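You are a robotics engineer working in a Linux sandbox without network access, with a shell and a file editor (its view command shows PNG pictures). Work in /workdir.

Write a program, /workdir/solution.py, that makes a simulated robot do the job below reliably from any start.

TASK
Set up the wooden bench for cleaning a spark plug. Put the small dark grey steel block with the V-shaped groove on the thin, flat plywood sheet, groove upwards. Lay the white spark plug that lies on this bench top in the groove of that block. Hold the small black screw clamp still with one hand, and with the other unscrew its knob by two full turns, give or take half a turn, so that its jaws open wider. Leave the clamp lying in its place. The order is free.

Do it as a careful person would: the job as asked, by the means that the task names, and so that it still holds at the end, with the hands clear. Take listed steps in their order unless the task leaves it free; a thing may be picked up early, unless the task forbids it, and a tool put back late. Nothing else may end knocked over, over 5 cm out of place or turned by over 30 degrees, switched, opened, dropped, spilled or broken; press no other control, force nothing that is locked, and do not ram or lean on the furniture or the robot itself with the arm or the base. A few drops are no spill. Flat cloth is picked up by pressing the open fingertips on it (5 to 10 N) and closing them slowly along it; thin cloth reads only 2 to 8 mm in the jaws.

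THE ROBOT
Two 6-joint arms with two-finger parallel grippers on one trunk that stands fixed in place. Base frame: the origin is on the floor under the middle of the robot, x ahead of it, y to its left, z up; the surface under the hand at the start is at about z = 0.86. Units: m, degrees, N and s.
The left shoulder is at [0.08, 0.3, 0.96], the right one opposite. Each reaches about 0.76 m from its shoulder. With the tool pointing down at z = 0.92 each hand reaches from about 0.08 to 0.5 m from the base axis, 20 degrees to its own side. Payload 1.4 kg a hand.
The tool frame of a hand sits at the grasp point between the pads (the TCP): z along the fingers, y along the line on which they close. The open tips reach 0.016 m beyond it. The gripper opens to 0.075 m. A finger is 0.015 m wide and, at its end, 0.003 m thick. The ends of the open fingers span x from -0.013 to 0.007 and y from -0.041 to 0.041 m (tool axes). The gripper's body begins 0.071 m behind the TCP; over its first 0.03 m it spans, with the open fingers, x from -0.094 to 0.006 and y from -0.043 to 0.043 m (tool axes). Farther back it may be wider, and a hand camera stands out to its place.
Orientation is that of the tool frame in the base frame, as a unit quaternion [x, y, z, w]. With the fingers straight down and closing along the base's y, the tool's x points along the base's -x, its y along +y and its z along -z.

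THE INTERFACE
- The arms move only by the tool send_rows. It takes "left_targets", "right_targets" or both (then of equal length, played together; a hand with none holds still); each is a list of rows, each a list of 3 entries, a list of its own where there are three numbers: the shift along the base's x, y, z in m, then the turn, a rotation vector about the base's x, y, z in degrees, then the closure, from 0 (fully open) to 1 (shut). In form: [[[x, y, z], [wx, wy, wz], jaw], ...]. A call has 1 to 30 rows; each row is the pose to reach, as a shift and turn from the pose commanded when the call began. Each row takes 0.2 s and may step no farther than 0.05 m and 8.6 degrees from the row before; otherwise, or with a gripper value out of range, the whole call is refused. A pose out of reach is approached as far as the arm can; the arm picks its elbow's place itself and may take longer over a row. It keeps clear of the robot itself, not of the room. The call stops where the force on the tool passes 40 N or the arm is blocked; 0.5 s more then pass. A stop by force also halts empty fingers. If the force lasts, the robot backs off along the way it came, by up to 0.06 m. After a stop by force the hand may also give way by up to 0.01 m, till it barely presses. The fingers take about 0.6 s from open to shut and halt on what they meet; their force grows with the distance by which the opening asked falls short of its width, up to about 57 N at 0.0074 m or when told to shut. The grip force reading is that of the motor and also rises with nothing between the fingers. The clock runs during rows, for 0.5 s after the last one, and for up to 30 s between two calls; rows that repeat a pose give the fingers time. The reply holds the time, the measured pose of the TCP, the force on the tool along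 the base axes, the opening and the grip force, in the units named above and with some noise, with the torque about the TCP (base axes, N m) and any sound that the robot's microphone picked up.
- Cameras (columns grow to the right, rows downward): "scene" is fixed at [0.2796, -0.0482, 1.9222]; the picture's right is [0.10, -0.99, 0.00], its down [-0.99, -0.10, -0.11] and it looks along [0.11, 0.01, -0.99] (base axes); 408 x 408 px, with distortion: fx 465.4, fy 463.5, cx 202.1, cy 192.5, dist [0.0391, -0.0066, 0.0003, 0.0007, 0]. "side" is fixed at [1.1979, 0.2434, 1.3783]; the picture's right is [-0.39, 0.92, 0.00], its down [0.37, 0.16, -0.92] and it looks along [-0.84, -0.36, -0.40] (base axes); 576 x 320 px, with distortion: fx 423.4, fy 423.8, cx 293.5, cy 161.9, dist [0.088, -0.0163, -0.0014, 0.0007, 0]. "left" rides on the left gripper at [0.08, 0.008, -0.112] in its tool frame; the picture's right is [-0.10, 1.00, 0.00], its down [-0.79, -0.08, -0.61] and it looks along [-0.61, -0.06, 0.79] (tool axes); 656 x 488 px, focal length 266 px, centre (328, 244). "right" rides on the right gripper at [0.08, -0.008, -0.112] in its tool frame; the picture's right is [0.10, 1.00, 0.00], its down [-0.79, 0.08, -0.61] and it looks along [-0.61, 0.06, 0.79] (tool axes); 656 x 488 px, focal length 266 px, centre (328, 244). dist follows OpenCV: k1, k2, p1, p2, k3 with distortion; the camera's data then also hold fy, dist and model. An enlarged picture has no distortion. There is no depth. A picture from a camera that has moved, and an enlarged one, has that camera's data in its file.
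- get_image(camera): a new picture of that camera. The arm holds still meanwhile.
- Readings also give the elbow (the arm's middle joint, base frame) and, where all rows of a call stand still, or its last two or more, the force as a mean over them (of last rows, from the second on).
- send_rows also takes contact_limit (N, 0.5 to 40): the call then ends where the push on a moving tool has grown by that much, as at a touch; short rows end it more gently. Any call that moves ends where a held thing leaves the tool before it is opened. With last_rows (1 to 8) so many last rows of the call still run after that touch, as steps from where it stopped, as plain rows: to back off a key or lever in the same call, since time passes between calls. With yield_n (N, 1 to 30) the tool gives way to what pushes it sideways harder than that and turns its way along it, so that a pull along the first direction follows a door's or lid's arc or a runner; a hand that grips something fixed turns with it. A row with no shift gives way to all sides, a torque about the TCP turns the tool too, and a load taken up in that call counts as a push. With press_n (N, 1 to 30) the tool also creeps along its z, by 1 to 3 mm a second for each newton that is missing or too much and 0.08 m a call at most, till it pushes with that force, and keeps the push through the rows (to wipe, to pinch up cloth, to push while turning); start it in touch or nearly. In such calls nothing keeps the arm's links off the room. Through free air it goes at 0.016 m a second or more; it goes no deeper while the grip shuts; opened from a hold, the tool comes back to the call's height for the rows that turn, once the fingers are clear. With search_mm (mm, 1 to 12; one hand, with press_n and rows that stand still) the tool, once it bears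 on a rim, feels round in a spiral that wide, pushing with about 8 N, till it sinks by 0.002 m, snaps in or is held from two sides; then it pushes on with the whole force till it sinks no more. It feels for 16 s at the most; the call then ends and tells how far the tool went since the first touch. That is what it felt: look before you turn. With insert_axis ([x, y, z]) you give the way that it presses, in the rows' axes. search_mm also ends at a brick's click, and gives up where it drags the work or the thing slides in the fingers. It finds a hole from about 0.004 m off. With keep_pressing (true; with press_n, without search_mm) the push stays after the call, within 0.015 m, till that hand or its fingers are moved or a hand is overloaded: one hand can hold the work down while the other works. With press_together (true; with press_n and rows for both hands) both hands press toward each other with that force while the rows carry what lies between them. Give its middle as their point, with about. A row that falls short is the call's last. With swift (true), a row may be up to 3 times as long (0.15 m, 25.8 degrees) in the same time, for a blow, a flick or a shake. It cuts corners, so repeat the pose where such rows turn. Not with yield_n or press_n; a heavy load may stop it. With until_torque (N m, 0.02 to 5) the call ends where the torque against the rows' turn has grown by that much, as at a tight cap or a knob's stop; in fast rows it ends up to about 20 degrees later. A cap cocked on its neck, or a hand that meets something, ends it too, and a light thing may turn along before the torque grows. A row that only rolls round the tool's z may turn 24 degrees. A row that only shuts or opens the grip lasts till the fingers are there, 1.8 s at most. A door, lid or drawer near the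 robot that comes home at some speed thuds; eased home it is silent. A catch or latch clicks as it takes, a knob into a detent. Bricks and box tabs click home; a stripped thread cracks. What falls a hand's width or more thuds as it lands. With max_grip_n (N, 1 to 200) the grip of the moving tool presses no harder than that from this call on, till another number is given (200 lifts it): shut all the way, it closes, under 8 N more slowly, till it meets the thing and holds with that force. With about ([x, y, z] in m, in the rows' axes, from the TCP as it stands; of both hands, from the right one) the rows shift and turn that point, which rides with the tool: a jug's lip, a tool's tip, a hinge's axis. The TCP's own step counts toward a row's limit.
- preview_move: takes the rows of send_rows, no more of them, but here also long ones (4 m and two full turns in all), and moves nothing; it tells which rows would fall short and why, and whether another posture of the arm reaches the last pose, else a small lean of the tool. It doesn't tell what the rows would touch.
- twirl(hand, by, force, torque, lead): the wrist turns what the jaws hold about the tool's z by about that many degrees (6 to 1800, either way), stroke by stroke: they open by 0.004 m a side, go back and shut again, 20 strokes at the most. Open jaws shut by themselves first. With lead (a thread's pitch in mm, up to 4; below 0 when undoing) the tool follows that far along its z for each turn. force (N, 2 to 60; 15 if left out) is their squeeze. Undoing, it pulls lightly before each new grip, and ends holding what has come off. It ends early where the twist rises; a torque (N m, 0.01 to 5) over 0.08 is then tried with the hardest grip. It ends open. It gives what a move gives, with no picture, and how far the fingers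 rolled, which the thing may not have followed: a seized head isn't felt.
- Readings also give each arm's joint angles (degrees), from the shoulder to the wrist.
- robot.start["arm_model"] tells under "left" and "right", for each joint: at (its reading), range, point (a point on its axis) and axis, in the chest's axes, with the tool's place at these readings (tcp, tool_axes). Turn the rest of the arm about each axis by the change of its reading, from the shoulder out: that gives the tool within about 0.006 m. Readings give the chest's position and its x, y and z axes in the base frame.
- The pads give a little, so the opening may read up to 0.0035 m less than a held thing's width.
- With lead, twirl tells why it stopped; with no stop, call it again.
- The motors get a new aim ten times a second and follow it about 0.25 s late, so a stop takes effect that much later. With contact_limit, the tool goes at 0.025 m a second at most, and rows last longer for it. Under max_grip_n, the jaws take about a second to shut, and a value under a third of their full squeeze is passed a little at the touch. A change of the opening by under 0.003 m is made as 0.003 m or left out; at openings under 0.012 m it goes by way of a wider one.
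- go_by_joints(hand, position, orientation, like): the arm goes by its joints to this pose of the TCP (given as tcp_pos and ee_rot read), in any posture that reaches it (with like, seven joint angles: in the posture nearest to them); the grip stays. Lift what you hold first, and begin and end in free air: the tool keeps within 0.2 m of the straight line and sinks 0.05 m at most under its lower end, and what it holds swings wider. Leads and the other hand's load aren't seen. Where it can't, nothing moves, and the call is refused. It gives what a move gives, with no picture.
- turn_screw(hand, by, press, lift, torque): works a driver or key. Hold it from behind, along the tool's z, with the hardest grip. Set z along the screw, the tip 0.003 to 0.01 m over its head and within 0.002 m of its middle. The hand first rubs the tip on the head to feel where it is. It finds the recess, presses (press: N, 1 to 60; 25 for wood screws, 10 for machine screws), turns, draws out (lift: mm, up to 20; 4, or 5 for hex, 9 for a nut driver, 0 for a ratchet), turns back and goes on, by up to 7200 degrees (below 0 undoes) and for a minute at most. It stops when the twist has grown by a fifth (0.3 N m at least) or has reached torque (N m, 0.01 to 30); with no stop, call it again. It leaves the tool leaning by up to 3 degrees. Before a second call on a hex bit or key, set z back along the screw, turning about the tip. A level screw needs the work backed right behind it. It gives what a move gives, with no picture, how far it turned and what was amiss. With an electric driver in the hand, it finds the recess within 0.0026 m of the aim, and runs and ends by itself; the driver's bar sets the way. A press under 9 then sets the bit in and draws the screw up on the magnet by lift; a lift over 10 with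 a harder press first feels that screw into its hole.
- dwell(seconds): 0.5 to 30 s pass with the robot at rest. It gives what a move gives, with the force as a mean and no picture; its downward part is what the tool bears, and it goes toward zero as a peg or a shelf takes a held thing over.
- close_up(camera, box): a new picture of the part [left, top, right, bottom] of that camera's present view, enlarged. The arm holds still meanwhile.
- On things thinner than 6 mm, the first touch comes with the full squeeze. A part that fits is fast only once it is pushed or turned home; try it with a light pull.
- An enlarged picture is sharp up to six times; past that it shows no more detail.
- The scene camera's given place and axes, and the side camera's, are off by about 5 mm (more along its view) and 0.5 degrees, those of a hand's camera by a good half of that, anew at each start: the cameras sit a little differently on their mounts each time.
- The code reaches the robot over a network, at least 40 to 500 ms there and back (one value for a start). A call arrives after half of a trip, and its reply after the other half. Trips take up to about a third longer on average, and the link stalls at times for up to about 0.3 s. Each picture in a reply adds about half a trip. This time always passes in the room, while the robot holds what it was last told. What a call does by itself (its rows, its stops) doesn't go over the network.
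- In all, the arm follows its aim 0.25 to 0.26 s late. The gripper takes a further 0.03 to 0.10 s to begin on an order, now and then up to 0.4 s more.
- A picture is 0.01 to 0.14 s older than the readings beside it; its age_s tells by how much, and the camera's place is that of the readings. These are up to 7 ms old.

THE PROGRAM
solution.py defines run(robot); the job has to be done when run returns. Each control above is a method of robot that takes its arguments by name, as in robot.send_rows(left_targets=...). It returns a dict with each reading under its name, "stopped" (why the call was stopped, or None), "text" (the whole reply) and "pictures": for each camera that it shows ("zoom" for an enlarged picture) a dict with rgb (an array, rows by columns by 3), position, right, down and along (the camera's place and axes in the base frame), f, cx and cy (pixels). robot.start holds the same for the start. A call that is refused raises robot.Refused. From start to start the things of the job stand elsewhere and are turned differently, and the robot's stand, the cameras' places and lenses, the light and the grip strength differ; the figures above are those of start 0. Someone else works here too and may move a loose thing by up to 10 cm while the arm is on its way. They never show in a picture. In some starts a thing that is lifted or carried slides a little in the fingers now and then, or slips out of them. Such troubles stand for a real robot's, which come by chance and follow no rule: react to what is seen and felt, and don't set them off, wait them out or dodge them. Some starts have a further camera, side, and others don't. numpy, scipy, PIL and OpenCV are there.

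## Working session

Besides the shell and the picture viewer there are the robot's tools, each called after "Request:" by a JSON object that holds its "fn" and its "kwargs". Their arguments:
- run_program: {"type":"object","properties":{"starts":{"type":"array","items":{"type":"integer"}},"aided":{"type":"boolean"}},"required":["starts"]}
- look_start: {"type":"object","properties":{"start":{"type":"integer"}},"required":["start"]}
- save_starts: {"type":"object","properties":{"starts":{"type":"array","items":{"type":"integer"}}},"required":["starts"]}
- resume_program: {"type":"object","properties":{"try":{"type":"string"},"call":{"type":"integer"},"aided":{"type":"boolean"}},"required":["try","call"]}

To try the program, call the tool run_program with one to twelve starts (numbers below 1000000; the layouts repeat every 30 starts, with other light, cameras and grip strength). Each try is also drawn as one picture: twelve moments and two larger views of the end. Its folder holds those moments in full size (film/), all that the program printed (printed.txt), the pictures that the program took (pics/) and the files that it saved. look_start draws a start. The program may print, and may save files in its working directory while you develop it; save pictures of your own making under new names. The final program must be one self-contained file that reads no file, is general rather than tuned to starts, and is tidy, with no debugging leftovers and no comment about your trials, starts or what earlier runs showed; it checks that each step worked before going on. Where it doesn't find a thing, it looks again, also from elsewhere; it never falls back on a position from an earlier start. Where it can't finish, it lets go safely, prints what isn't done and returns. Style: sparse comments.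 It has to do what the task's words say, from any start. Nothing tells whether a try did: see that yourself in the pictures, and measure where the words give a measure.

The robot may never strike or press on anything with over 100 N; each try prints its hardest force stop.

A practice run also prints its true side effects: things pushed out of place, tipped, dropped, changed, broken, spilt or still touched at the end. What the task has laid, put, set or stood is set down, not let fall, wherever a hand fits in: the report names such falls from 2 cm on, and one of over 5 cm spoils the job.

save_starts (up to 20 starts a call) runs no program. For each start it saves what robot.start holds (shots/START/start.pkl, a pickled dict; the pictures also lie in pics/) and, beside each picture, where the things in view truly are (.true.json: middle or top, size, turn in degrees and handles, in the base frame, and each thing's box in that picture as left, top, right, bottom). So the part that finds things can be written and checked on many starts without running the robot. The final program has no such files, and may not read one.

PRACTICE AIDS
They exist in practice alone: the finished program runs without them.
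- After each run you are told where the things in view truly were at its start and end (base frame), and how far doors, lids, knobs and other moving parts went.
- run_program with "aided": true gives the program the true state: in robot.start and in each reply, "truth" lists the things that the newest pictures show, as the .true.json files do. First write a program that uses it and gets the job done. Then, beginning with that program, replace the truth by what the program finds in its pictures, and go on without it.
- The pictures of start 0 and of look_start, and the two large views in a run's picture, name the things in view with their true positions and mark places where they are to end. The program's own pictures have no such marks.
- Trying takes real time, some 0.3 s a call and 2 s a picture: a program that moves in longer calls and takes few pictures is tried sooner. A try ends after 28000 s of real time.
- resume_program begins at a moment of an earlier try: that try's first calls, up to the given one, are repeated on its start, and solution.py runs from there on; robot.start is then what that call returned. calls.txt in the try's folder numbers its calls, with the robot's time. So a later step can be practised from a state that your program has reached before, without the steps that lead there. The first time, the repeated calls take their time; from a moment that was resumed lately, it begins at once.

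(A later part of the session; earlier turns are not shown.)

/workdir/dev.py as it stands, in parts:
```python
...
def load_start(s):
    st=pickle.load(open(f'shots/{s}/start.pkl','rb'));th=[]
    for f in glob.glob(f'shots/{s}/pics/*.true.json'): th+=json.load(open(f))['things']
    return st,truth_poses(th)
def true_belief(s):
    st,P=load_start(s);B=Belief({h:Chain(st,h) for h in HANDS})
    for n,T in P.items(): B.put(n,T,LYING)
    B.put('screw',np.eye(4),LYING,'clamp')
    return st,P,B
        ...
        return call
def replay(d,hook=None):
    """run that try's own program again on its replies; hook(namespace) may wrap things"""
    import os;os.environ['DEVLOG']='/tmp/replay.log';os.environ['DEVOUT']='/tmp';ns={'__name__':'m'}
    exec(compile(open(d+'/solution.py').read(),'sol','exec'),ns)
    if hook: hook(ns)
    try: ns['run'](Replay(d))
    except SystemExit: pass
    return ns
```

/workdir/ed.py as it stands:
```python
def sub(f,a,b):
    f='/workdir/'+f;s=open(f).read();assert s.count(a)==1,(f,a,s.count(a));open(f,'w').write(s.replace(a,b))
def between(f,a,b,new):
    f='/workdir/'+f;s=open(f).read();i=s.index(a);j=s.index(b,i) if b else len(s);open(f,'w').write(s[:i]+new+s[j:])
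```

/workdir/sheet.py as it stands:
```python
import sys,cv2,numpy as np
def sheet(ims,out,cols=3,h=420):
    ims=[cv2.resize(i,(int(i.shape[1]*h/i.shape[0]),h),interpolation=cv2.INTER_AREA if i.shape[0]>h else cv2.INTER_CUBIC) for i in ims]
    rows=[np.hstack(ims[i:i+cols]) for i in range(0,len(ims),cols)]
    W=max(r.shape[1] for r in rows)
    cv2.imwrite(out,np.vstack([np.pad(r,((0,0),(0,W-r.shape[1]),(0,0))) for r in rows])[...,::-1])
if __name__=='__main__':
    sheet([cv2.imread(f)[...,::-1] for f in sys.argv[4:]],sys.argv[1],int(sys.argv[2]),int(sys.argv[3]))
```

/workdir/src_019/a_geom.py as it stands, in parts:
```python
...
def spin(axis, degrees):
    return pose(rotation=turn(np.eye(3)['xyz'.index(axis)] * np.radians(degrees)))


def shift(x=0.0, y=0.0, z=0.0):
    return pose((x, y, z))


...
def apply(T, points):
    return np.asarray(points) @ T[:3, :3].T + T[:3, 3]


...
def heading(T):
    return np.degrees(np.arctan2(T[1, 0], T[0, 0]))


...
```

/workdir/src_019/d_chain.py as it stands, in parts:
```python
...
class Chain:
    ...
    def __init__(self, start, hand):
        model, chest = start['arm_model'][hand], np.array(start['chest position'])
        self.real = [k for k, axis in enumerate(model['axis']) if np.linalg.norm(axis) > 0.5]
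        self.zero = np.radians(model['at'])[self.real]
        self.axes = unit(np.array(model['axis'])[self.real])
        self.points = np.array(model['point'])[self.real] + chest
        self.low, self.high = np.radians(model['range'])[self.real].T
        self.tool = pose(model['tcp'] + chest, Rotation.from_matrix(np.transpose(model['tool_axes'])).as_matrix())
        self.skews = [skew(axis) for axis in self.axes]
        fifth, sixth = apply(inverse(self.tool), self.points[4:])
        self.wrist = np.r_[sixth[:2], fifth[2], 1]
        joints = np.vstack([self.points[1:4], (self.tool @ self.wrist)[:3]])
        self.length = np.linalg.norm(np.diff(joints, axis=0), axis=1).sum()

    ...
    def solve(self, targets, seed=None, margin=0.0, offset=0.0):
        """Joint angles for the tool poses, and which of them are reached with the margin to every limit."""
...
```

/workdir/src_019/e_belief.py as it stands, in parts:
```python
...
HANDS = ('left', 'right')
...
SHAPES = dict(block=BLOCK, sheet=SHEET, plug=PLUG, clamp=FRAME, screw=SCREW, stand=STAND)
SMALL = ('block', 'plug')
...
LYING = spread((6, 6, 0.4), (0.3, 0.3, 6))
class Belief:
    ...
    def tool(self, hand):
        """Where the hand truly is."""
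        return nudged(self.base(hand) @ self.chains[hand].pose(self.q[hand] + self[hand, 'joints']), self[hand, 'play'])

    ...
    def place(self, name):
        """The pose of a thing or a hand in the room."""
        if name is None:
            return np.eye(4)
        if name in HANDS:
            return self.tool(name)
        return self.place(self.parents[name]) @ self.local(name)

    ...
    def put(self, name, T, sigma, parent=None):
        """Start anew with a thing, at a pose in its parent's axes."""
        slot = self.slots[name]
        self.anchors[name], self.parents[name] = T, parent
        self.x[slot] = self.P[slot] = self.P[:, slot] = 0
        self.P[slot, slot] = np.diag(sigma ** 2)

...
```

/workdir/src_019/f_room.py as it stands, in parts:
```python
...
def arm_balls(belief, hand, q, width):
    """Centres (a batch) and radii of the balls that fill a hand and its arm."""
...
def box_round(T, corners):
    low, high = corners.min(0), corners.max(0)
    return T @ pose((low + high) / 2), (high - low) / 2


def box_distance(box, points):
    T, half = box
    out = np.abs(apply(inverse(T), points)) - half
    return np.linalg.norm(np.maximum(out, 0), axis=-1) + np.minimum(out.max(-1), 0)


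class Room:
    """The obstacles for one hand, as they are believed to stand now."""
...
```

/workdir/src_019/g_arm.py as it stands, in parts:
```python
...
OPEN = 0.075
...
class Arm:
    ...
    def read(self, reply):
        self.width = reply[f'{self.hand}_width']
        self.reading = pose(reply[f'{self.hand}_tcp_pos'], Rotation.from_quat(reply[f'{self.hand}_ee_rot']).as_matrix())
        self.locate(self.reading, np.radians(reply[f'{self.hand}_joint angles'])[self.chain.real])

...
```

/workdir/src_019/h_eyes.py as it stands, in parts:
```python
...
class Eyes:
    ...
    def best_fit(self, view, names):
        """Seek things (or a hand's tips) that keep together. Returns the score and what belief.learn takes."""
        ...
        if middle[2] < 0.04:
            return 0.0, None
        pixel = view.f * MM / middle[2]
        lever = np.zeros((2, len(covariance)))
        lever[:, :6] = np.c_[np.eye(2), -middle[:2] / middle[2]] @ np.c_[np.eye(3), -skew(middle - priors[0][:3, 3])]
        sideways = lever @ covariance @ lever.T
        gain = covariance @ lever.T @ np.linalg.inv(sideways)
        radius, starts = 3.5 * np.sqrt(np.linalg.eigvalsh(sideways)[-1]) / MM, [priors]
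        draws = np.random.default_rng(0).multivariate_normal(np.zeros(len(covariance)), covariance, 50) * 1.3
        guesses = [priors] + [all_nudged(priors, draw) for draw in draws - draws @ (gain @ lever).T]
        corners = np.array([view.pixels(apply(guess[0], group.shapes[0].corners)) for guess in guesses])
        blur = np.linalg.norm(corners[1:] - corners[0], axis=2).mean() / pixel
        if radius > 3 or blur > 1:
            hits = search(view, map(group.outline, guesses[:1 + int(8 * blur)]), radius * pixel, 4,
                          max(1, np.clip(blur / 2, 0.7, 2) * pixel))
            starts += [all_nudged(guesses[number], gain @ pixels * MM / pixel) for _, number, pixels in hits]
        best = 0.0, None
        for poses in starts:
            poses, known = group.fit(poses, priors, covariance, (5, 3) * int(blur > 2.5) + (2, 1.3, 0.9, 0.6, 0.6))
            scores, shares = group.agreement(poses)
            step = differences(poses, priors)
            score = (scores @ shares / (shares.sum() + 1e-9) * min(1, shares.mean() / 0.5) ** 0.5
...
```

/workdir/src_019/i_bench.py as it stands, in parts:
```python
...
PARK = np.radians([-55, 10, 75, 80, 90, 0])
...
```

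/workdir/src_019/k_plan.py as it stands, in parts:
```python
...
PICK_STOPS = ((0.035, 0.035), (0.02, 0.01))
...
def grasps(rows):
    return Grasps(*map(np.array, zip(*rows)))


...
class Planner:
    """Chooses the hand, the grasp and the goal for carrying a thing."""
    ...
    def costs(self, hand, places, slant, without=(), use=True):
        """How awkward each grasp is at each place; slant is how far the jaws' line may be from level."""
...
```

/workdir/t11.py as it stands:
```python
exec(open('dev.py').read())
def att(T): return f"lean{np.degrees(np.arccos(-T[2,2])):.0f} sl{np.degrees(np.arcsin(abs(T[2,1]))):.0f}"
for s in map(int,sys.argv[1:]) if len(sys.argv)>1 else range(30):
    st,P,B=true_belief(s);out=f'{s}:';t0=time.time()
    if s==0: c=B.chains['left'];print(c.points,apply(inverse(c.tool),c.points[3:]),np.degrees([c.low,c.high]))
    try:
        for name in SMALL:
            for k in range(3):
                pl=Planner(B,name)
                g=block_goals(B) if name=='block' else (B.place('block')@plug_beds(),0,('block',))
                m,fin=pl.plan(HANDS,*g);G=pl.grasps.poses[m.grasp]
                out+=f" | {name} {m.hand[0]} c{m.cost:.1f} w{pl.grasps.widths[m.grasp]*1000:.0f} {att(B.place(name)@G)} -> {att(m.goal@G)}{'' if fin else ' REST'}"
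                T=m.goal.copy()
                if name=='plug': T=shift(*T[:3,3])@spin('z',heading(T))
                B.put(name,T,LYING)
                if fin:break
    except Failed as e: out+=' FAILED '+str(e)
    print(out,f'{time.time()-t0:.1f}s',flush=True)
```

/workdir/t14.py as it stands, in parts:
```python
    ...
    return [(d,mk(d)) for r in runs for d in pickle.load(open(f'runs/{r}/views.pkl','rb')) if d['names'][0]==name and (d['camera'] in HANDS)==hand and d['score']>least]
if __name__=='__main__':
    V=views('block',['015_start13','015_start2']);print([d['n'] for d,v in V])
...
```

View /workdir/runs/019_start51/film.png

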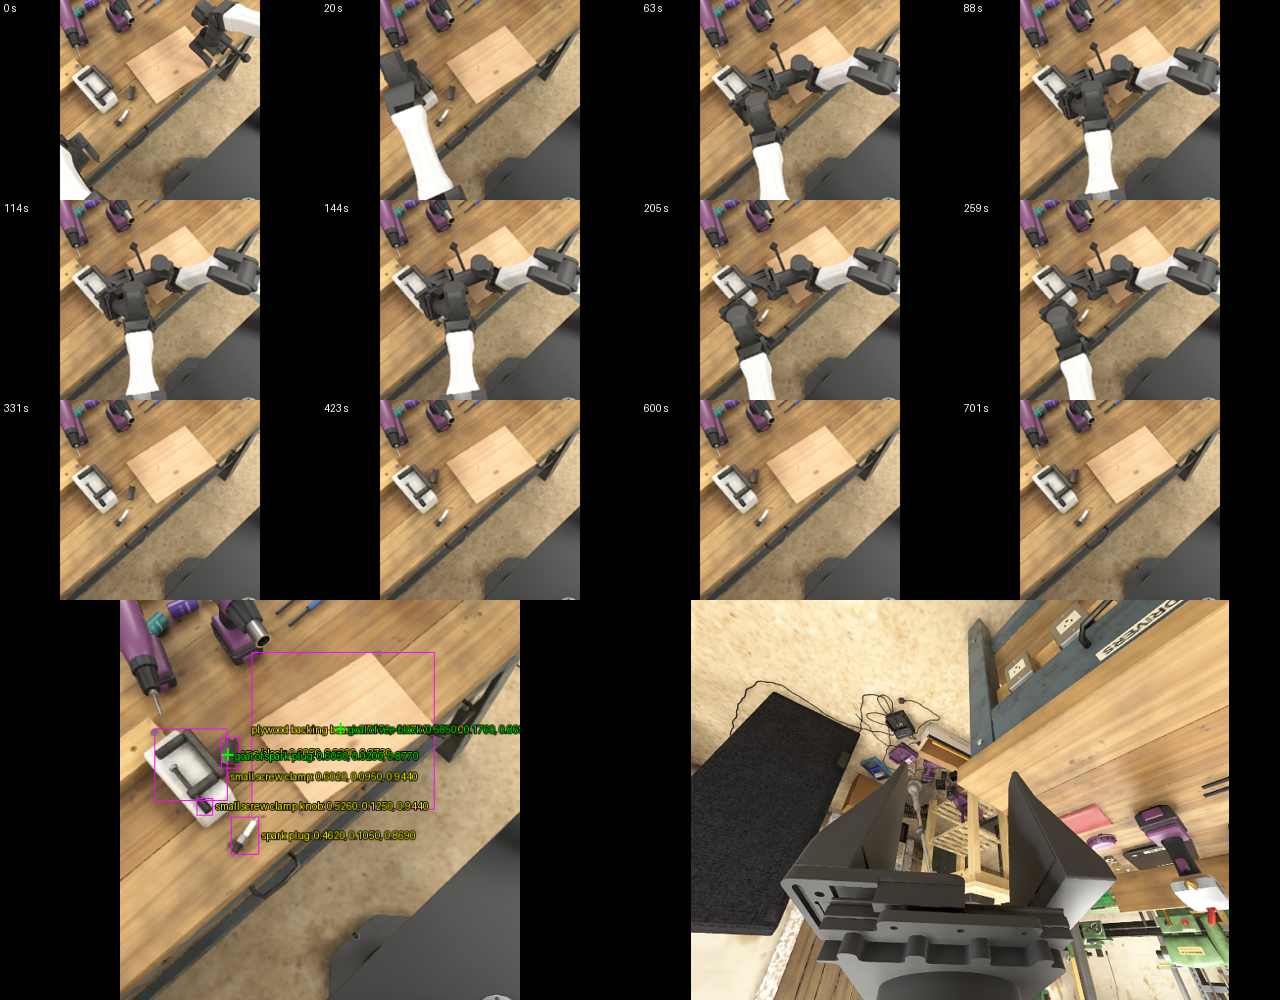

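```bash
cd /workdir && cat > t19.py <<'EOF'
exec(open('dev.py').read())
st,P,B=true_belief(21)
B.put('block',shift(.605,.020,.86)@spin('z',131),LYING)
pl=Planner(B,'block')
for hand in HANDS:
    tools=B.place('block')@pl.grasps.poses
    leans=np.degrees(np.arccos(np.clip(-tools[:,2,2],-1,1)))
    ch=B.chains[hand]
    for k in np.flatnonzero(leans<75):
        q,r=B.solve(hand,tools[k]);back,up=PICK_STOPS[0]
        r2=B.solve(hand,shift(z=up)@tools[k]@shift(z=-back),q)[1]
        room=Room(B,hand,('block',),(PARK,OPEN))
        c,rad=arm_balls(B,hand,q,pl.grasps.openings[k])
        g=[(box_distance(b,c[0])-rad).min()*1000 for b in room.boxes]
        print(hand,k,f'w{pl.grasps.widths[k]} lean{leans[k]:.0f} zhead {np.degrees(np.arctan2(tools[k,1,2],tools[k,0,2])):.0f}',r,r2,np.degrees(q[0]).round(),np.round(g)) if r[0] else None
print([n for n in SHAPES if n in B])
EOF
python t19.py
```

```text
left 55 w0.022 lean75 zhead -49 [ True] [ True] [ 20.  45.  99. -37.  62.  -8.] [ 30. -23. -25. -46.  54.  37.  71.]
left 56 w0.022 lean60 zhead -49 [ True] [ True] [ 22.  44.  85.  -6.  66. -15.] [ 15. -13.  -3. -27.  53.  17.  72.]
left 57 w0.022 lean45 zhead -49 [ True] [ True] [ 23.  52.  61.  25.  72. -19.] [ 24. -23.  -9. -17.  37.   0.  64.]
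right 79 w0.05 lean75 zhead 41 [ True] [ True] [ 27.  46.  97. -38.  76.  -4.] [63. 24. 80. 20. 46. 36. 70.]
right 80 w0.05 lean60 zhead 41 [ True] [ True] [28. 46. 82. -8. 78. -7.] [69. 13. 68. 19. 46. 14. 70.]
right 81 w0.05 lean45 zhead 41 [ True] [ True] [29. 56. 55. 26. 81. -9.] [76.  0. 52. 17. 30. -3. 60.]
['block', 'sheet', 'plug', 'clamp', 'screw', 'stand']
```

```bash
cd /workdir && for s in 49 50 51 53 57; do echo == $s; grep -h "find block\|find plug\|PLAN\|FAILED" runs/019_start$s/log.txt | cut -c1-150 | head -9; done; cat rep.py
```

```text
== 49
[143 t340] find block scene True (420.7,55.7,860.0 h154.5 t0.1) 2.5s
[150 t357] find plug scene True (517.3,273.1,869.0 h106.0 t0.0) 2.2s
[153 t370] PLAN block right cost 4.4 w0.05 pick (419.2,51.9,883.1 h-115.3 t165.0) drop (454.0,-133.2,889.2 h-144.6 t165.0) goal (456.2,-131.5,866.1 h1
[156 t380] FAILED the block is not where it was
[167 t402] find block scene True (443.4,5.7,860.0 h152.0 t0.1) 1.9s
[171 t418] PLAN block right cost 4.3 w0.05 pick (442.5,2.5,883.1 h-117.9 t165.1) drop (454.6,-134.3,889.2 h-144.6 t165.0) goal (456.8,-132.7,866.1 h12
[173 t426] PLAN block right cost 4.3 w0.05 pick (442.1,2.6,883.1 h-117.9 t165.0) drop (454.2,-134.2,889.2 h-144.6 t165.0) goal (456.4,-132.6,866.1 h12
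[194 t464] PLAN plug left cost 2.5 w0.018 pick (515.2,277.7,878.9 h106.0 t135.0) drop (455.6,-130.4,904.5 h125.3 t134.9) goal (459.9,-136.4,894.6 h125
[199 t478] PLAN plug left cost 2.5 w0.018 pick (514.8,278.1,878.8 h106.0 t135.0) drop (455.1,-130.3,904.5 h125.4 t135.0) goal (459.4,-136.4,894.6 h125
== 50
[156 t362] find block scene True (425.1,-24.5,860.0 h25.3 t0.1) 2.1s
[163 t380] find plug scene True (475.4,120.6,869.0 h7.1 t0.0) 2.5s
[166 t395] PLAN block right cost 3.0 w0.022 pick (422.2,-26.3,883.1 h-154.5 t164.9) drop (489.8,-363.9,889.1 h170.8 t165.1) goal (492.5,-364.4,866.0 h
[168 t403] FAILED the block is not where it was
[179 t426] find block scene True (449.0,49.5,860.0 h22.2 t0.0) 2.0s
[183 t440] PLAN block right cost 3.7 w0.022 pick (443.7,47.2,882.0 h-157.7 t150.0) drop (487.7,-363.9,888.1 h170.8 t150.1) goal (492.8,-364.8,866.0 h-
[186 t450] PLAN block right cost 3.7 w0.022 pick (444.3,47.9,882.0 h-157.6 t150.0) drop (488.3,-363.3,888.1 h170.8 t150.1) goal (493.4,-364.1,866.0 h-
[213 t498] PLAN plug right cost 2.2 w0.018 pick (470.9,117.0,878.9 h-172.8 t135.0) drop (478.3,-359.6,904.4 h172.2 t134.9) goal (485.7,-360.6,894.5 h-
[217 t509] PLAN plug right cost 2.2 w0.018 pick (470.0,116.7,879.0 h-172.7 t135.0) drop (478.2,-360.3,904.2 h172.2 t134.9) goal (485.5,-361.4,894.3 h-
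== 51
[140 t313] find block scene True (510.2,14.6,860.0 h130.5 t0.0) 2.1s
[147 t331] find plug scene True (457.8,107.3,869.0 h-72.8 t0.0) 2.4s
[150 t345] PLAN block right cost 3.4 w0.05 pick (505.9,10.6,882.1 h-139.3 t150.0) drop (448.9,-119.2,888.1 h-146.8 t150.1) goal (453.3,-116.4,866.0 h1
[152 t355] PLAN block right cost 3.4 w0.05 pick (505.7,10.6,882.1 h-139.4 t150.0) drop (448.6,-119.3,888.1 h-146.9 t150.1) goal (453.0,-116.4,866.0 h1
[154 t360] FAILED the block is not where it was
[168 t383] find block scene False  2.8s
[175 t383] find block side True (605.1,23.1,860.0 h133.0 t0.0) 2.7s
[181 t405] FAILED no hand can bring the block to its place
[189 t424] FAILED no hand can bring the block to its place
== 53
[132 t308] find block scene True (538.0,-83.1,860.0 h33.2 t0.0) 1.9s
[139 t325] find plug scene True (439.0,93.4,869.0 h-119.5 t0.0) 2.4s
[142 t339] PLAN block right cost 1.9 w0.022 pick (535.5,-85.5,883.1 h-146.7 t165.0) drop (531.3,-270.7,889.1 h-173.3 t165.0) goal (534.0,-270.4,866.0 
[144 t348] PLAN block right cost 1.9 w0.022 pick (535.3,-85.3,883.1 h-146.8 t165.1) drop (531.1,-270.5,889.1 h-173.3 t165.0) goal (533.9,-270.2,866.0 
[146 t355] FAILED the block is not where it was
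[147 t357] FAILED the right arm was stopped: stopped in row 1 (right hand): the force on the tool passed its limit at 40 N (the readings are from afte
[148 t358] FAILED the right arm was stopped: stopped in row 1 (right hand): the force on the tool passed its limit at 40 N (the readings are from afte
[149 t359] FAILED the right arm was stopped: stopped in row 3 (right hand): the force on the tool passed its limit at 40 N (the readings are from afte
[152 t359] PLAN block right cost 2.5 w0.022 pick (520.4,-58.5,882.1 h-147.9 t150.0) drop (527.4,-270.6,888.1 h-173.1 t150.0) goal (532.6,-269.9,866.0 
== 57
[140 t308] find block scene True (418.0,27.5,860.0 h88.5 t0.1) 2.1s
[147 t325] find plug scene True (432.4,348.3,869.0 h69.9 t0.0) 2.7s
[150 t336] PLAN block right cost 3.5 w0.022 pick (417.8,23.9,883.1 h-91.4 t165.0) drop (478.7,-184.6,889.3 h130.2 t165.1) goal (480.5,-186.6,866.1 h-4
[152 t346] PLAN block right cost 3.5 w0.022 pick (417.3,24.2,883.0 h-91.5 t165.1) drop (478.0,-184.2,889.3 h130.2 t165.1) goal (479.7,-186.3,866.1 h-4
[166 t374] FAILED the sheet is not where it was
[175 t397] FAILED the right arm was stopped: stopped in row 1 (right hand): the force on the tool passed its limit at 54 N (the readings are from afte
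[189 t417] find block scene True (420.6,23.9,860.0 h88.2 t0.1) 1.8s
[193 t432] PLAN block right cost 7.4 w0.022 pick (420.9,20.6,883.1 h-91.8 t165.0) drop (523.6,-368.4,889.1 h173.2 t165.0) goal (526.3,-368.7,865.9 h-6
[195 t442] PLAN block right cost 7.4 w0.022 pick (421.0,21.9,883.1 h-91.8 t165.1) drop (523.7,-366.9,889.1 h173.2 t165.0) goal (526.4,-367.1,865.9 h-6
import sys,glob,re,collections,numpy as np
for d in sorted(sum([glob.glob(f'runs/{a}*') for a in sys.argv[1:]],[])):
    L=open(d+'/log.txt').read().splitlines();print('==',d,L[-1])
    print(' meas',' '.join(re.sub(r'.*counted (\S+) seen (\S+)',r'\1>\2',l) for l in L if 'MEASURE' in l))
    print(' grips',' '.join(re.sub(r'.*jaws (\w)\w+ 0 \((\d+),\) -> (\S+).*',r'\3',l) for l in L if re.search(r'jaws \w+ 0 ',l)))
    sc=collections.defaultdict(list)
    for l in L:
        m=re.search(r'fit#(\d+) (\w+):(\S+) score (\S+)',l)
        if m: sc[('hand' if m[2] in('left','right') else m[2])+':'+m[3].replace('clamp+screw+stand','CSS').replace('clamp+screw','CS')].append((float(m[4]),int(m[1])))
    print(' min',' '.join(f'{k} {min(v)[0]:.2f}#{min(v)[1]}' for k,v in sc.items() if min(v)[0]<.47 and k not in('hand:left','hand:right')))
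    for l in L:
        if re.search('FAILED|STOPPED|Error|SET DOWN',l): print(' ',l[:170])
```

```bash
cd /workdir && cat > t20.py <<'EOF'
exec(open('dev.py').read())
for s in range(30):
    st,P=load_start(s)
    print(s,' '.join(f"{n}({T[0,3]*1000:.0f},{T[1,3]*1000:.0f},{heading(T):.0f})" for n,T in P.items()))
EOF
python t20.py
```

```text
0 block(495,-11,-173) sheet(484,-235,-144) plug(429,158,-128) clamp(549,45,-0) stand(550,59,0)
1 block(419,125,-171) sheet(541,-220,-113) plug(468,42,120) clamp(599,45,-0) stand(600,59,0)
2 block(526,50,52) sheet(571,-149,-94) plug(614,277,-156) clamp(649,45,-0) stand(650,59,0)
3 block(472,171,-5) sheet(575,-180,-92) plug(455,318,168) clamp(599,145,-0) stand(600,159,0)
4 block(449,107,-77) sheet(527,-78,-11) plug(475,291,-117) clamp(599,95,-0) stand(600,109,0)
5 block(483,112,-102) sheet(532,-246,47) plug(467,344,60) clamp(599,95,-0) stand(600,109,0)
6 block(475,20,-122) sheet(616,-222,-107) plug(544,302,-102) clamp(649,45,-0) stand(650,59,0)
7 block(374,43,174) sheet(468,-186,-86) plug(463,297,-91) clamp(549,45,-0) stand(550,59,0)
8 block(563,41,158) sheet(528,-169,-76) plug(552,346,41) clamp(599,145,-0) stand(600,159,0)
9 block(445,17,166) sheet(492,-195,-100) plug(446,167,176) clamp(599,45,-0) stand(600,59,0)
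10 block(436,4,138) sheet(527,-320,80) plug(439,261,-173) clamp(599,45,-0) stand(600,59,0)
11 block(528,88,23) sheet(608,-154,87) plug(567,242,145) clamp(649,45,-0) stand(650,59,0)
12 block(511,-9,49) sheet(623,-271,90) plug(549,106,-139) clamp(649,-5,-0) stand(650,9,0)
13 block(460,9,-163) sheet(534,-249,-96) plug(448,94,-177) clamp(599,45,-0) stand(600,59,0)
14 block(430,-23,-111) sheet(569,-250,77) plug(464,96,-5) clamp(599,95,-0) stand(600,109,0)
15 block(471,0,-11) sheet(571,-307,-91) plug(479,70,68) clamp(599,-5,-0) stand(600,9,0)
16 block(517,97,162) sheet(585,-227,-148) plug(488,308,149) clamp(649,95,-0) stand(650,109,0)
17 block(419,78,52) sheet(560,-208,87) plug(527,134,169) clamp(599,45,-0) stand(600,59,0)
18 block(435,74,-18) sheet(525,-252,106) plug(477,200,162) clamp(599,45,-0) stand(600,59,0)
19 block(425,54,-25) sheet(563,-180,5) plug(523,271,106) clamp(599,45,-0) stand(600,59,0)
20 block(428,-24,-154) sheet(520,-305,51) plug(477,122,8) clamp(599,-5,-0) stand(600,9,0)
21 block(512,18,130) sheet(505,-176,83) plug(460,112,-73) clamp(599,95,-0) stand(600,109,0)
22 block(467,95,-64) sheet(546,-199,-5) plug(451,273,16) clamp(599,45,-0) stand(600,59,0)
23 block(543,-86,-147) sheet(537,-301,-53) plug(444,91,-119) clamp(599,45,-0) stand(600,59,0)
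24 block(417,146,-101) sheet(545,-191,107) plug(540,224,-169) clamp(599,95,-0) stand(600,109,0)
25 block(427,114,-79) sheet(539,-278,105) plug(494,231,-164) clamp(599,45,-0) stand(600,59,0)
26 block(419,52,40) sheet(451,-160,-75) plug(515,215,-101) clamp(549,95,-0) stand(550,109,0)
27 block(421,27,-92) sheet(502,-243,90) plug(437,347,70) clamp(599,95,-0) stand(600,109,0)
28 block(421,22,125) sheet(526,-240,76) plug(468,141,-124) clamp(599,45,-0) stand(600,59,0)
29 block(455,60,0) sheet(482,-318,90) plug(496,129,-143) clamp(599,-5,-0) stand(600,9,0)
```

```bash
cd /workdir && python - <<'EOF'
from ed import *
sub('src/d_chain.py',"""        self.low, self.high = np.radians(model['range'])[self.real].T
""","""        self.low, self.high = np.radians(model['range'])[self.real].T
        # With a nearly straight elbow the joints' friction reads as a large force on the tool.
        self.low[2] = np.radians(27)
""")
EOF
cat > t21.py <<'EOF'
exec(open('dev.py').read())
def moved(s,name,dists=(.05,.075,.095),n=12):
    st,P,B=true_belief(s)
    for d in dists:
        for a in np.arange(n)*2*np.pi/n+d*50:
            T=shift(d*np.cos(a),d*np.sin(a))@P[name]
            pts=apply(T,SHAPES[name].corners)
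            if pts[:,0].min()<P['stand'][0,3]-.2: continue
            if min(box_distance(box_round(P[o],SHAPES[o].corners),pts).min() for o in ('stand','block','plug','sheet') if o!=name)<.012: continue
            B.put(name,T,LYING);yield B,T
if __name__=='__main__':
  for name in SMALL:
    tot=bad=0
    for s in range(30):
        out=[]
        for B,T in moved(s,name):
            pl=Planner(B,name);c=min(pl.costs(h,[T],35 if name=='plug' else 20).min() for h in HANDS);tot+=1
            if not np.isfinite(c):
                bad+=1;S=B.place('stand');out.append(f'({T[0,3]*1000:.0f},{T[1,3]*1000:.0f})')
        if out: print(name,s,f'stand({S[0,3]*1000:.0f},{S[1,3]*1000:.0f}) h{heading(T):.0f}',' '.join(out))
    print(name,bad,tot,flush=True)
EOF
time python t21.py
```

```text
block 0 stand(550,59) h-173 (545,-17) (570,-5) (579,-55) (590,-7)
block 3 stand(600,159) h-5 (523,91)
block 8 stand(600,159) h158 (613,35) (609,61) (593,81) (631,9) (638,47) (625,84) (647,-3) (658,45)
block 13 stand(600,59) h-163 (466,59)
block 21 stand(600,109) h130 (587,24) (607,22)
block 23 stand(600,59) h-147 (611,-118) (618,-80) (575,-18) (627,-130) (638,-82) (623,-35)
block 22 383
plug 17 stand(600,59) h169 (622,137)
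plug 1 666
real	0m41.632s
user	0m41.627s
sys	0m0.081s
```

```bash
cd /workdir && time python t11.py 2>&1 | tail -30
```

```text
0: | block r c7.0 w50 lean45 sl0 -> lean45 sl0 | plug r c2.3 w18 lean45 sl0 -> lean45 sl0 4.1s
1: | block r c4.5 w22 lean45 sl0 -> lean45 sl0 | plug r c1.8 w18 lean21 sl15 -> lean15 sl0 4.0s
2: | block r c5.0 w22 lean45 sl0 -> lean45 sl0 | plug l c2.2 w18 lean45 sl0 -> lean45 sl0 1.8s
3: | block l c5.1 w22 lean45 sl0 -> lean45 sl0 | plug l c2.2 w18 lean45 sl0 -> lean45 sl0 1.8s
4: | block l c2.5 w22 lean15 sl0 -> lean15 sl0 | plug l c1.3 w18 lean30 sl0 -> lean30 sl0 2.8s
5: | block r c10.4 w22 lean45 sl0 -> lean45 sl0 | plug l c4.8 w18 lean30 sl0 -> lean30 sl0 REST | plug r c0.5 w18 lean15 sl0 -> lean15 sl0 4.0s
6: | block r c8.0 w22 lean30 sl0 -> lean30 sl0 | plug l c11.5 w18 lean21 sl15 -> lean15 sl0 REST | plug r c6.7 w18 lean52 sl30 -> lean45 sl0 3.0s
7: | block r c2.9 w22 lean15 sl0 -> lean15 sl0 | plug l c1.6 w18 lean30 sl0 -> lean30 sl0 3.8s
8: | block r c5.3 w50 lean45 sl0 -> lean45 sl0 | plug l c2.2 w18 lean45 sl0 -> lean45 sl0 1.4s
9: | block l c2.9 w22 lean30 sl0 -> lean30 sl0 | plug l c1.1 w18 lean30 sl0 -> lean30 sl0 3.2s
10: | block r c7.5 w50 lean15 sl0 -> lean15 sl0 | plug l c4.0 w18 lean15 sl0 -> lean15 sl0 REST | plug r c0.6 w18 lean15 sl0 -> lean15 sl0 5.5s
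11: | block r c5.2 w22 lean45 sl0 -> lean45 sl0 | plug l c2.2 w18 lean45 sl0 -> lean45 sl0 1.6s
12: | block r c3.7 w22 lean30 sl0 -> lean30 sl0 | plug r c2.2 w18 lean45 sl0 -> lean45 sl0 1.3s
13: | block r c3.7 w22 lean30 sl0 -> lean30 sl0 | plug r c2.3 w18 lean45 sl0 -> lean45 sl0 3.2s
14: | block r c3.1 w22 lean15 sl0 -> lean15 sl0 | plug r c2.3 w18 lean45 sl0 -> lean45 sl0 2.6s
15: | block r c4.1 w22 lean30 sl0 -> lean30 sl0 | plug r c2.2 w18 lean33 sl15 -> lean30 sl0 2.1s
16: | block r c10.1 w50 lean45 sl0 -> lean45 sl0 | plug l c5.4 w18 lean30 sl0 -> lean30 sl0 REST | plug r c1.2 w18 lean30 sl0 -> lean30 sl0 3.8s
17: | block r c5.1 w22 lean30 sl0 -> lean30 sl0 | plug l c3.3 w18 lean45 sl0 -> lean45 sl0 2.0s
18: | block r c4.3 w50 lean30 sl0 -> lean30 sl0 | plug l c2.2 w18 lean45 sl0 -> lean45 sl0 2.8s
19: | block r c4.6 w50 lean30 sl0 -> lean30 sl0 | plug l c2.5 w18 lean45 sl0 -> lean45 sl0 2.2s
20: | block r c3.0 w22 lean15 sl0 -> lean15 sl0 | plug r c2.2 w18 lean45 sl0 -> lean45 sl0 2.7s
21: | block r c3.4 w50 lean30 sl0 -> lean30 sl0 | plug l c1.3 w18 lean30 sl0 -> lean30 sl0 3.4s
22: | block l c4.8 w22 lean45 sl0 -> lean45 sl0 | plug l c2.2 w18 lean45 sl0 -> lean45 sl0 2.4s
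23: | block r c2.6 w22 lean30 sl0 -> lean30 sl0 | plug r c1.1 w18 lean30 sl0 -> lean30 sl0 2.9s
24: | block r c5.0 w22 lean45 sl0 -> lean45 sl0 | plug l c2.2 w18 lean45 sl0 -> lean45 sl0 2.4s
25: | block r c5.5 w50 lean30 sl0 -> lean30 sl0 | plug l c3.3 w18 lean45 sl0 -> lean47 sl15 2.6s
26: | block r c4.3 w22 lean30 sl0 -> lean30 sl0 | plug l c2.7 w18 lean33 sl15 -> lean30 sl0 2.8s
27: | block r c3.5 w22 lean15 sl0 -> lean15 sl0 | plug l c2.4 w18 lean45 sl0 -> lean45 sl0 3.1s
28: | block r c3.5 w50 lean15 sl0 -> lean15 sl0 | plug r c2.3 w18 lean45 sl0 -> lean45 sl0 3.1s
29: | block r c4.7 w22 lean30 sl0 -> lean30 sl0 | plug r c2.2 w18 lean45 sl0 -> lean45 sl0 2.4s
real	1m25.487s
user	1m15.246s
sys	0m10.006s
```

```bash
cd /workdir && for d in runs/019_start*; do echo $d $(grep -B4 "SET DOWN" $d/log.txt | grep "fit#.* \(left\|right\):" | sed 's/.*fit#\([0-9]*\) \([a-z]*:[a-z]*\) score \([0-9.]*\).*/\1 \2 \3/' | tr '\n' ';'); done; grep -h "SET DOWN" runs/019_start*/log.txt | sed 's/.*SET DOWN \([a-z]*\).*in hand/\1/' | head -40; sed -n 1,32p runs/019_start52/log.txt | cut -c1-200
```

```text
runs/019_start44 28 right:block 0.49;30 right:block 0.47;39 right:plug 0.66;40 right:block 0.54;
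runs/019_start46 28 right:block 0.72;30 right:block 0.74;77 right:plug 0.74;78 right:block 0.56;
runs/019_start47 35 right:block 0.58;37 right:block 0.59;46 left:plug 0.60;47 left:block 0.62;
runs/019_start48 28 right:block 0.76;53 right:plug 0.43;54 right:block 0.51;
runs/019_start49 35 right:block 0.68;44 left:plug 0.63;45 left:block 0.45;
runs/019_start50 35 right:block 0.55;37 right:block 0.54;46 right:plug 0.70;47 right:block 0.63;
runs/019_start51
runs/019_start52 36 left:block 0.46;38 left:block 0.39;47 left:plug 0.76;48 left:block 0.58;
runs/019_start53 40 right:block 0.36;53 right:plug 0.64;54 right:block 0.64;
runs/019_start54 28 right:block 0.56;37 left:plug 0.57;38 left:block 0.54;
runs/019_start55 28 right:block 0.55;37 left:plug 0.50;38 left:block 0.46;
runs/019_start57 32 right:sheet 0.17;42 right:block 0.62;64 left:plug 0.61;65 left:plug 0.69;73 right:plug 0.43;74 right:block 0.62;
block [3.01 0.07 2.04] [-0.1  -3.87  0.32] width 0.0218
plug [ 1.64  0.1  -1.43] [0.15 0.15 0.01] width 0.019
block [1.79 0.1  0.05] [-0.64  0.18 -0.08] width 0.0498
plug [ 2.6  -0.1  -0.89] [0.17 0.41 0.01] width 0.0199
block [-5.33  0.13  6.54] [ 0.61 -2.81  0.34] width 0.0219
plug [ 0.8  -0.07  0.21] [ 2.74 12.07  0.73] width 0.02
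block [-2.88  0.01 -1.  ] [-0.07 -1.91 -0.08] width 0.05
plug [-2.21  0.03  3.9 ] [-0.67 -4.09 -0.1 ] width 0.0174
block [-1.52 -0.02 -0.89] [ 0.01 -1.09 -0.21] width 0.0499
plug [ 0.67 -0.03 -0.17] [1.31 6.86 0.48] width 0.02
block [-1.84  0.06  6.79] [-0.6  -3.31 -0.48] width 0.0218
plug [-1.07 -0.12 -2.58] [-0.52 -0.86  0.12] width 0.0201
block [-1.79 -0.06 -1.48] [ 0.33 -0.11 -0.31] width 0.022
plug [-0.11  0.03 -0.06] [ 0.09 -0.63  0.14] width 0.0198
block [-2.6   0.03  0.43] [-1.02 -1.4   0.37] width 0.0218
plug [ 0.82 -0.12 -3.64] [-0.44 -0.22  0.49] width 0.0198
block [-2.94  0.13 -0.82] [-0.32  2.03 -0.36] width 0.0218
plug [ 3.04 -0.17  0.46] [ 0.75 14.73  0.25] width 0.02
block [-0.3   0.04 -1.25] [-0.22  2.52 -0.16] width 0.0218
plug [1.28 0.07 0.47] [-0.08 -0.41 -0.07] width 0.0198
block [-0.53  0.   -3.48] [ 0.   -0.13  0.  ] width 0.0216
block [-1.9  -0.02  0.69] [ 0.26 -5.55 -0.31] width 0.0218
plug [ 1.73 -0.02 -1.06] [0.3  0.72 0.21] width 0.0198
plug [-1.64  0.02 -1.86] [-0.37 -0.28  0.27] width 0.02
[1 t0] fit#1 left:left score 0.56 [0.56] [1.] step [-0.3  2.7 -0.4] [ 0.  -0.  -0.1] at (396.1,298.7,894.1 h179.5 t179.3) 0.2s
[3 t5] fit#2 right:right score 0.57 [0.57] [1.] step [ 0.9 -0.3 -4.3] [0.1 0.  0. ] at (394.1,-298.6,890.1 h-179.4 t179.8) 0.1s
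[5 t11]   cand clamp 0.62(606.0,48.0,944.0 h0.0 t0.0) 0.29(608.0,74.0,944.0 h176.0 t0.0) 0.29(590.0,68.0,944.0 h-92.0 t0.0)
[6 t11] fit#3 scene:clamp score 0.79 [0.79] [1.] step [ 1.5 -0.8  6.2] [-0.1  0.1  0.2] at (606.0,51.1,938.4 h-0.2 t0.1) 0.3s
[6 t11] find clamp scene True (605.8,52.0,944.0 h-0.2 t0.0) 1.6s
[7 t11]   cand stand 0.66(605.8,67.0,860.0 h0.0 t0.0) 0.40(635.8,67.0,860.0 h0.0 t0.0) 0.38(563.8,67.0,860.0 h4.0 t0.0)
[8 t11] fit#4 scene:stand score 0.81 [0.81] [1.] step [ 0.5  1.7 -0.7] [-0.   0.2  0.2] at (607.1,65.7,860.1 h-0.2 t0.1) 0.2s
[8 t11] find stand scene True (606.0,65.5,860.0 h-0.2 t0.0) 0.4s
[9 t11] fit#5 scene:clamp+screw score 0.71 [0.79 0.64] [1. 1.] step [-0.3 -0.  -1.4] [-0.   0.1  0. ] at (604.8,51.3,945.3 h-0.3 t0.1) 0.4s
[9 t11] MEASURE counted 0.00 seen 0.00
[11 t20] fit#6 left:clamp+screw+stand score 0.55 [0.57 0.54 0.59] [0.94 0.86 0.48] step [ -3.  -13.8  -2.3] [ 4.1 -1.2  0.5] at (598.9,52.2,930.9 h-1.3 t4.1) 0.7s
[15 t35] fit#7 right:clamp+screw+stand score 0.28 [0.32 0.28 0.01] [0.91 1.   0.16] step [  2.8 -13.6 -39.9] [ 6.2 -0.9  0.1] at (576.2,27.4,932.1 h-1.7 t6.2) 0.7s
[17 t42] fit#8 right:clamp+screw+stand score 0.23 [0.26 0.3  0.23] [1.   0.89 0.8 ] step [ 57.3 -13.4  25.6] [-1.8  2.4  4.6] at (620.0,76.5,886.5 h1.0 t5.4) 0.7s
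[17 t42] FAILED the clamp is not where it was
[21 t54] fit#9 scene:clamp score 0.79 [0.79] [1.] step [0.4 0.2 1.1] [-0.   0.1  0.1] at (610.1,50.4,942.9 h-0.3 t0.1) 0.4s
[22 t54] fit#10 scene:stand score 0.84 [0.84] [0.97] step [ 0.3 -0.4  0.1] [-0.   0.1  0.2] at (611.1,64.0,860.0 h-0.3 t0.1) 0.2s
[23 t54] fit#11 scene:clamp+screw score 0.71 [0.79 0.64] [1. 1.] step [-0.1 -0.  -0.7] [-0.  0.  0.] at (609.1,49.9,944.7 h-0.3 t0.0) 0.4s
[23 t54] MEASURE counted 0.00 seen -0.03
[25 t63] fit#12 left:clamp+screw+stand score 0.56 [0.59 0.51 0.6 ] [0.94 0.97 0.59] step [0.  1.7 1. ] [-0.3  0.6 -0.1] at (610.3,49.3,945.5 h0.3 t0.4) 0.5s
[29 t77] fit#13 right:clamp+screw+stand score 0.28 [0.34 0.28 0.01] [0.85 0.89 0.21] step [  2.3 -20.  -29.9] [ 1.6 -2.2 -4. ] at (583.1,32.4,924.8 h-2.4 t4.2) 0.7s
[31 t84] fit#14 right:clamp+screw+stand score 0.65 [0.61 0.69 0.65] [1.   0.76 0.8 ] step [31.7  4.3 -7. ] [-1.4 -2.3  7.5] at (609.6,40.4,912.5 h0.8 t7.9) 0.7s
[33 t88] fit#15 right:clamp+screw+stand score 0.60 [0.69 0.47 0.57] [1.   0.28 0.61] step [-0.6 -2.1  2.9] [-0.2  1.   0.1] at (611.9,51.2,944.3 h-0.1 t1.1) 0.5s
[36 t94] settle right 2 calls, before [-0.06  0.54 -1.79] left [-0.97 -0.2  -0.2 ] [-0.29 -0.06  0.36] sag [ 0.14  0.03 -0.2  -0.01  0.2   0.03]
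[37 t96] jaws right 0 (25,) -> 17.6 grip 22.4 F [-3.4, -2.2, 1.9] tool (586.5,6.7,943.8 h-20.6 t89.6)
[38 t96] fit#16 right:clamp+screw+stand score 0.67 [0.73 0.54 0.67] [0.7  0.12 0.57] step [-0.1 -1.4  1.1] [0.2 0.6 0.1] at (612.1,49.7,943.8 h-0.4 t0.6) 0.6s
[40 t103] fit#17 left:clamp+screw+stand score 0.57 [0.48 0.53 0.73] [0.61 0.89 0.55] step [ 0.8 -2.3 -2.7] [ 0.5 -0.4  0.2] at (609.3,50.0,940.8 h-0.8 t0.4) 0.5s
[42 t106] fit#18 left:clamp+screw+stand score 0.59 [0.69 0.57 0.57] [0.37 1.   0.64] step [ 1.7 -1.2 -0.5] [ 0.1 -0.1  0.3] at (611.1,50.7,942.1 h-0.7 t0.1) 0.4s
[44 t110] settle left 1 calls, before [ 0.49 -0.98  3.38] left [-0.89  0.55  0.16] [-0.05  0.05  0.16] sag [-0.07 -0.03 -0.21 -0.21 -0.11 -0.14]
[45 t113] settle left 0 calls, before [-0.24 -0.46 -1.19] left [-0.24 -0.46 -1.19] [0.34 0.17 0.07] sag [ 0.01  0.18 -0.4   0.02  0.07 -0.15]
[46 t115] jaws left 0 (12,) -> 15.8 grip 12.7 F [-1.4, 1.5, 0.3] tool (525.8,71.8,952.3 h146.7 t117.9)
[48 t120] jaws left 25 () -> 24.8 grip 0.1 F [2.1, -1.5, -1.4] tool (527.2,79.8,952.6 h-147.4 t117.2)
[51 t127] settle left 2 calls, before [-2.4   0.85 -1.  ] left [-0.73  1.46 -1.18] [0.08 0.38 0.09] sag [ 0.11 -0.03  0.03 -0.02  0.14 -0.39]
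```

```bash
cd /workdir && python - <<'EOF'
from ed import *
sub('dev.py',"def replay(d,hook=None):","def replay(d,hook=None,edit=lambda s:s):")
sub('dev.py',"open(d+'/solution.py').read(),'sol'","edit(open(d+'/solution.py').read()),'sol'")
EOF
cat > t22.py <<'EOF'
exec(open('dev.py').read())
import copy
d=sys.argv[1]
def hook(ns):
    old=ns['Eyes'].best_fit
    def f(self,view,names):
        r=old(self,view,names)
        if view.camera in HANDS and len(names)==3 and ns['STATE']['pics'] in map(int,sys.argv[2].split(',')):
            out=[]
            for N,m,sc,top in ((50,8,1.3,4),(150,20,1.3,4),(150,20,1.3,8),(150,20,1.0,8),(300,50,1.3,8)):
                res=[]
                for seed in range(4):
                    src=open('src/h_eyes.py').read().replace("covariance, 50) * 1.3",f"covariance, {N}) * {sc}").replace("8 * blur",f"{m} * blur").replace("radius * pixel, 4",f"radius * pixel, {top}").replace("default_rng(0)",f"default_rng({seed})")
                    n2=dict(ns);exec(src,n2);t0=time.time();s,_=n2['Eyes'].best_fit(self,view,names);res.append(round(float(s),2))
                print(ns['STATE']['pics'],N,m,sc,top,res,f'{time.time()-t0:.1f}s',flush=True)
        if ns['STATE']['pics']>=14: raise SystemExit
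        return r
    ns['Eyes'].best_fit=f
replay(d,hook)
EOF
python t22.py runs/019_start52 7,8,13; python sheet.py v/a.png 3 330 runs/019_start52/fit00[678].jpg runs/019_start52/fit01[234].jpg
```

```text
7 50 8 1.3 4 [0.28, 0.33, 0.27, 0.27] 0.7s
7 150 20 1.3 4 [0.25, 0.25, 0.27, 0.27] 1.1s
7 150 20 1.3 8 [0.26, 0.25, 0.36, 0.36] 1.4s
7 150 20 1.0 8 [0.36, 0.28, 0.21, 0.27] 1.2s
7 300 50 1.3 8 [0.25, 0.34, 0.27, 0.27] 2.1s
8 50 8 1.3 4 [0.23, 0.26, 0.21, 0.63] 0.7s
8 150 20 1.3 4 [0.63, 0.63, 0.63, 0.63] 1.2s
8 150 20 1.3 8 [0.63, 0.63, 0.63, 0.63] 1.5s
8 150 20 1.0 8 [0.63, 0.63, 0.63, 0.63] 1.3s
8 300 50 1.3 8 [0.63, 0.63, 0.63, 0.63] 2.2s
Trouble: the clamp is not where it was.
13 50 8 1.3 4 [0.28, 0.32, 0.28, 0.27] 0.7s
13 150 20 1.3 4 [0.28, 0.28, 0.27, 0.27] 1.1s
13 150 20 1.3 8 [0.28, 0.32, 0.36, 0.35] 1.4s
13 150 20 1.0 8 [0.28, 0.32, 0.27, 0.28] 1.3s
13 300 50 1.3 8 [0.28, 0.28, 0.27, 0.28] 2.3s
```

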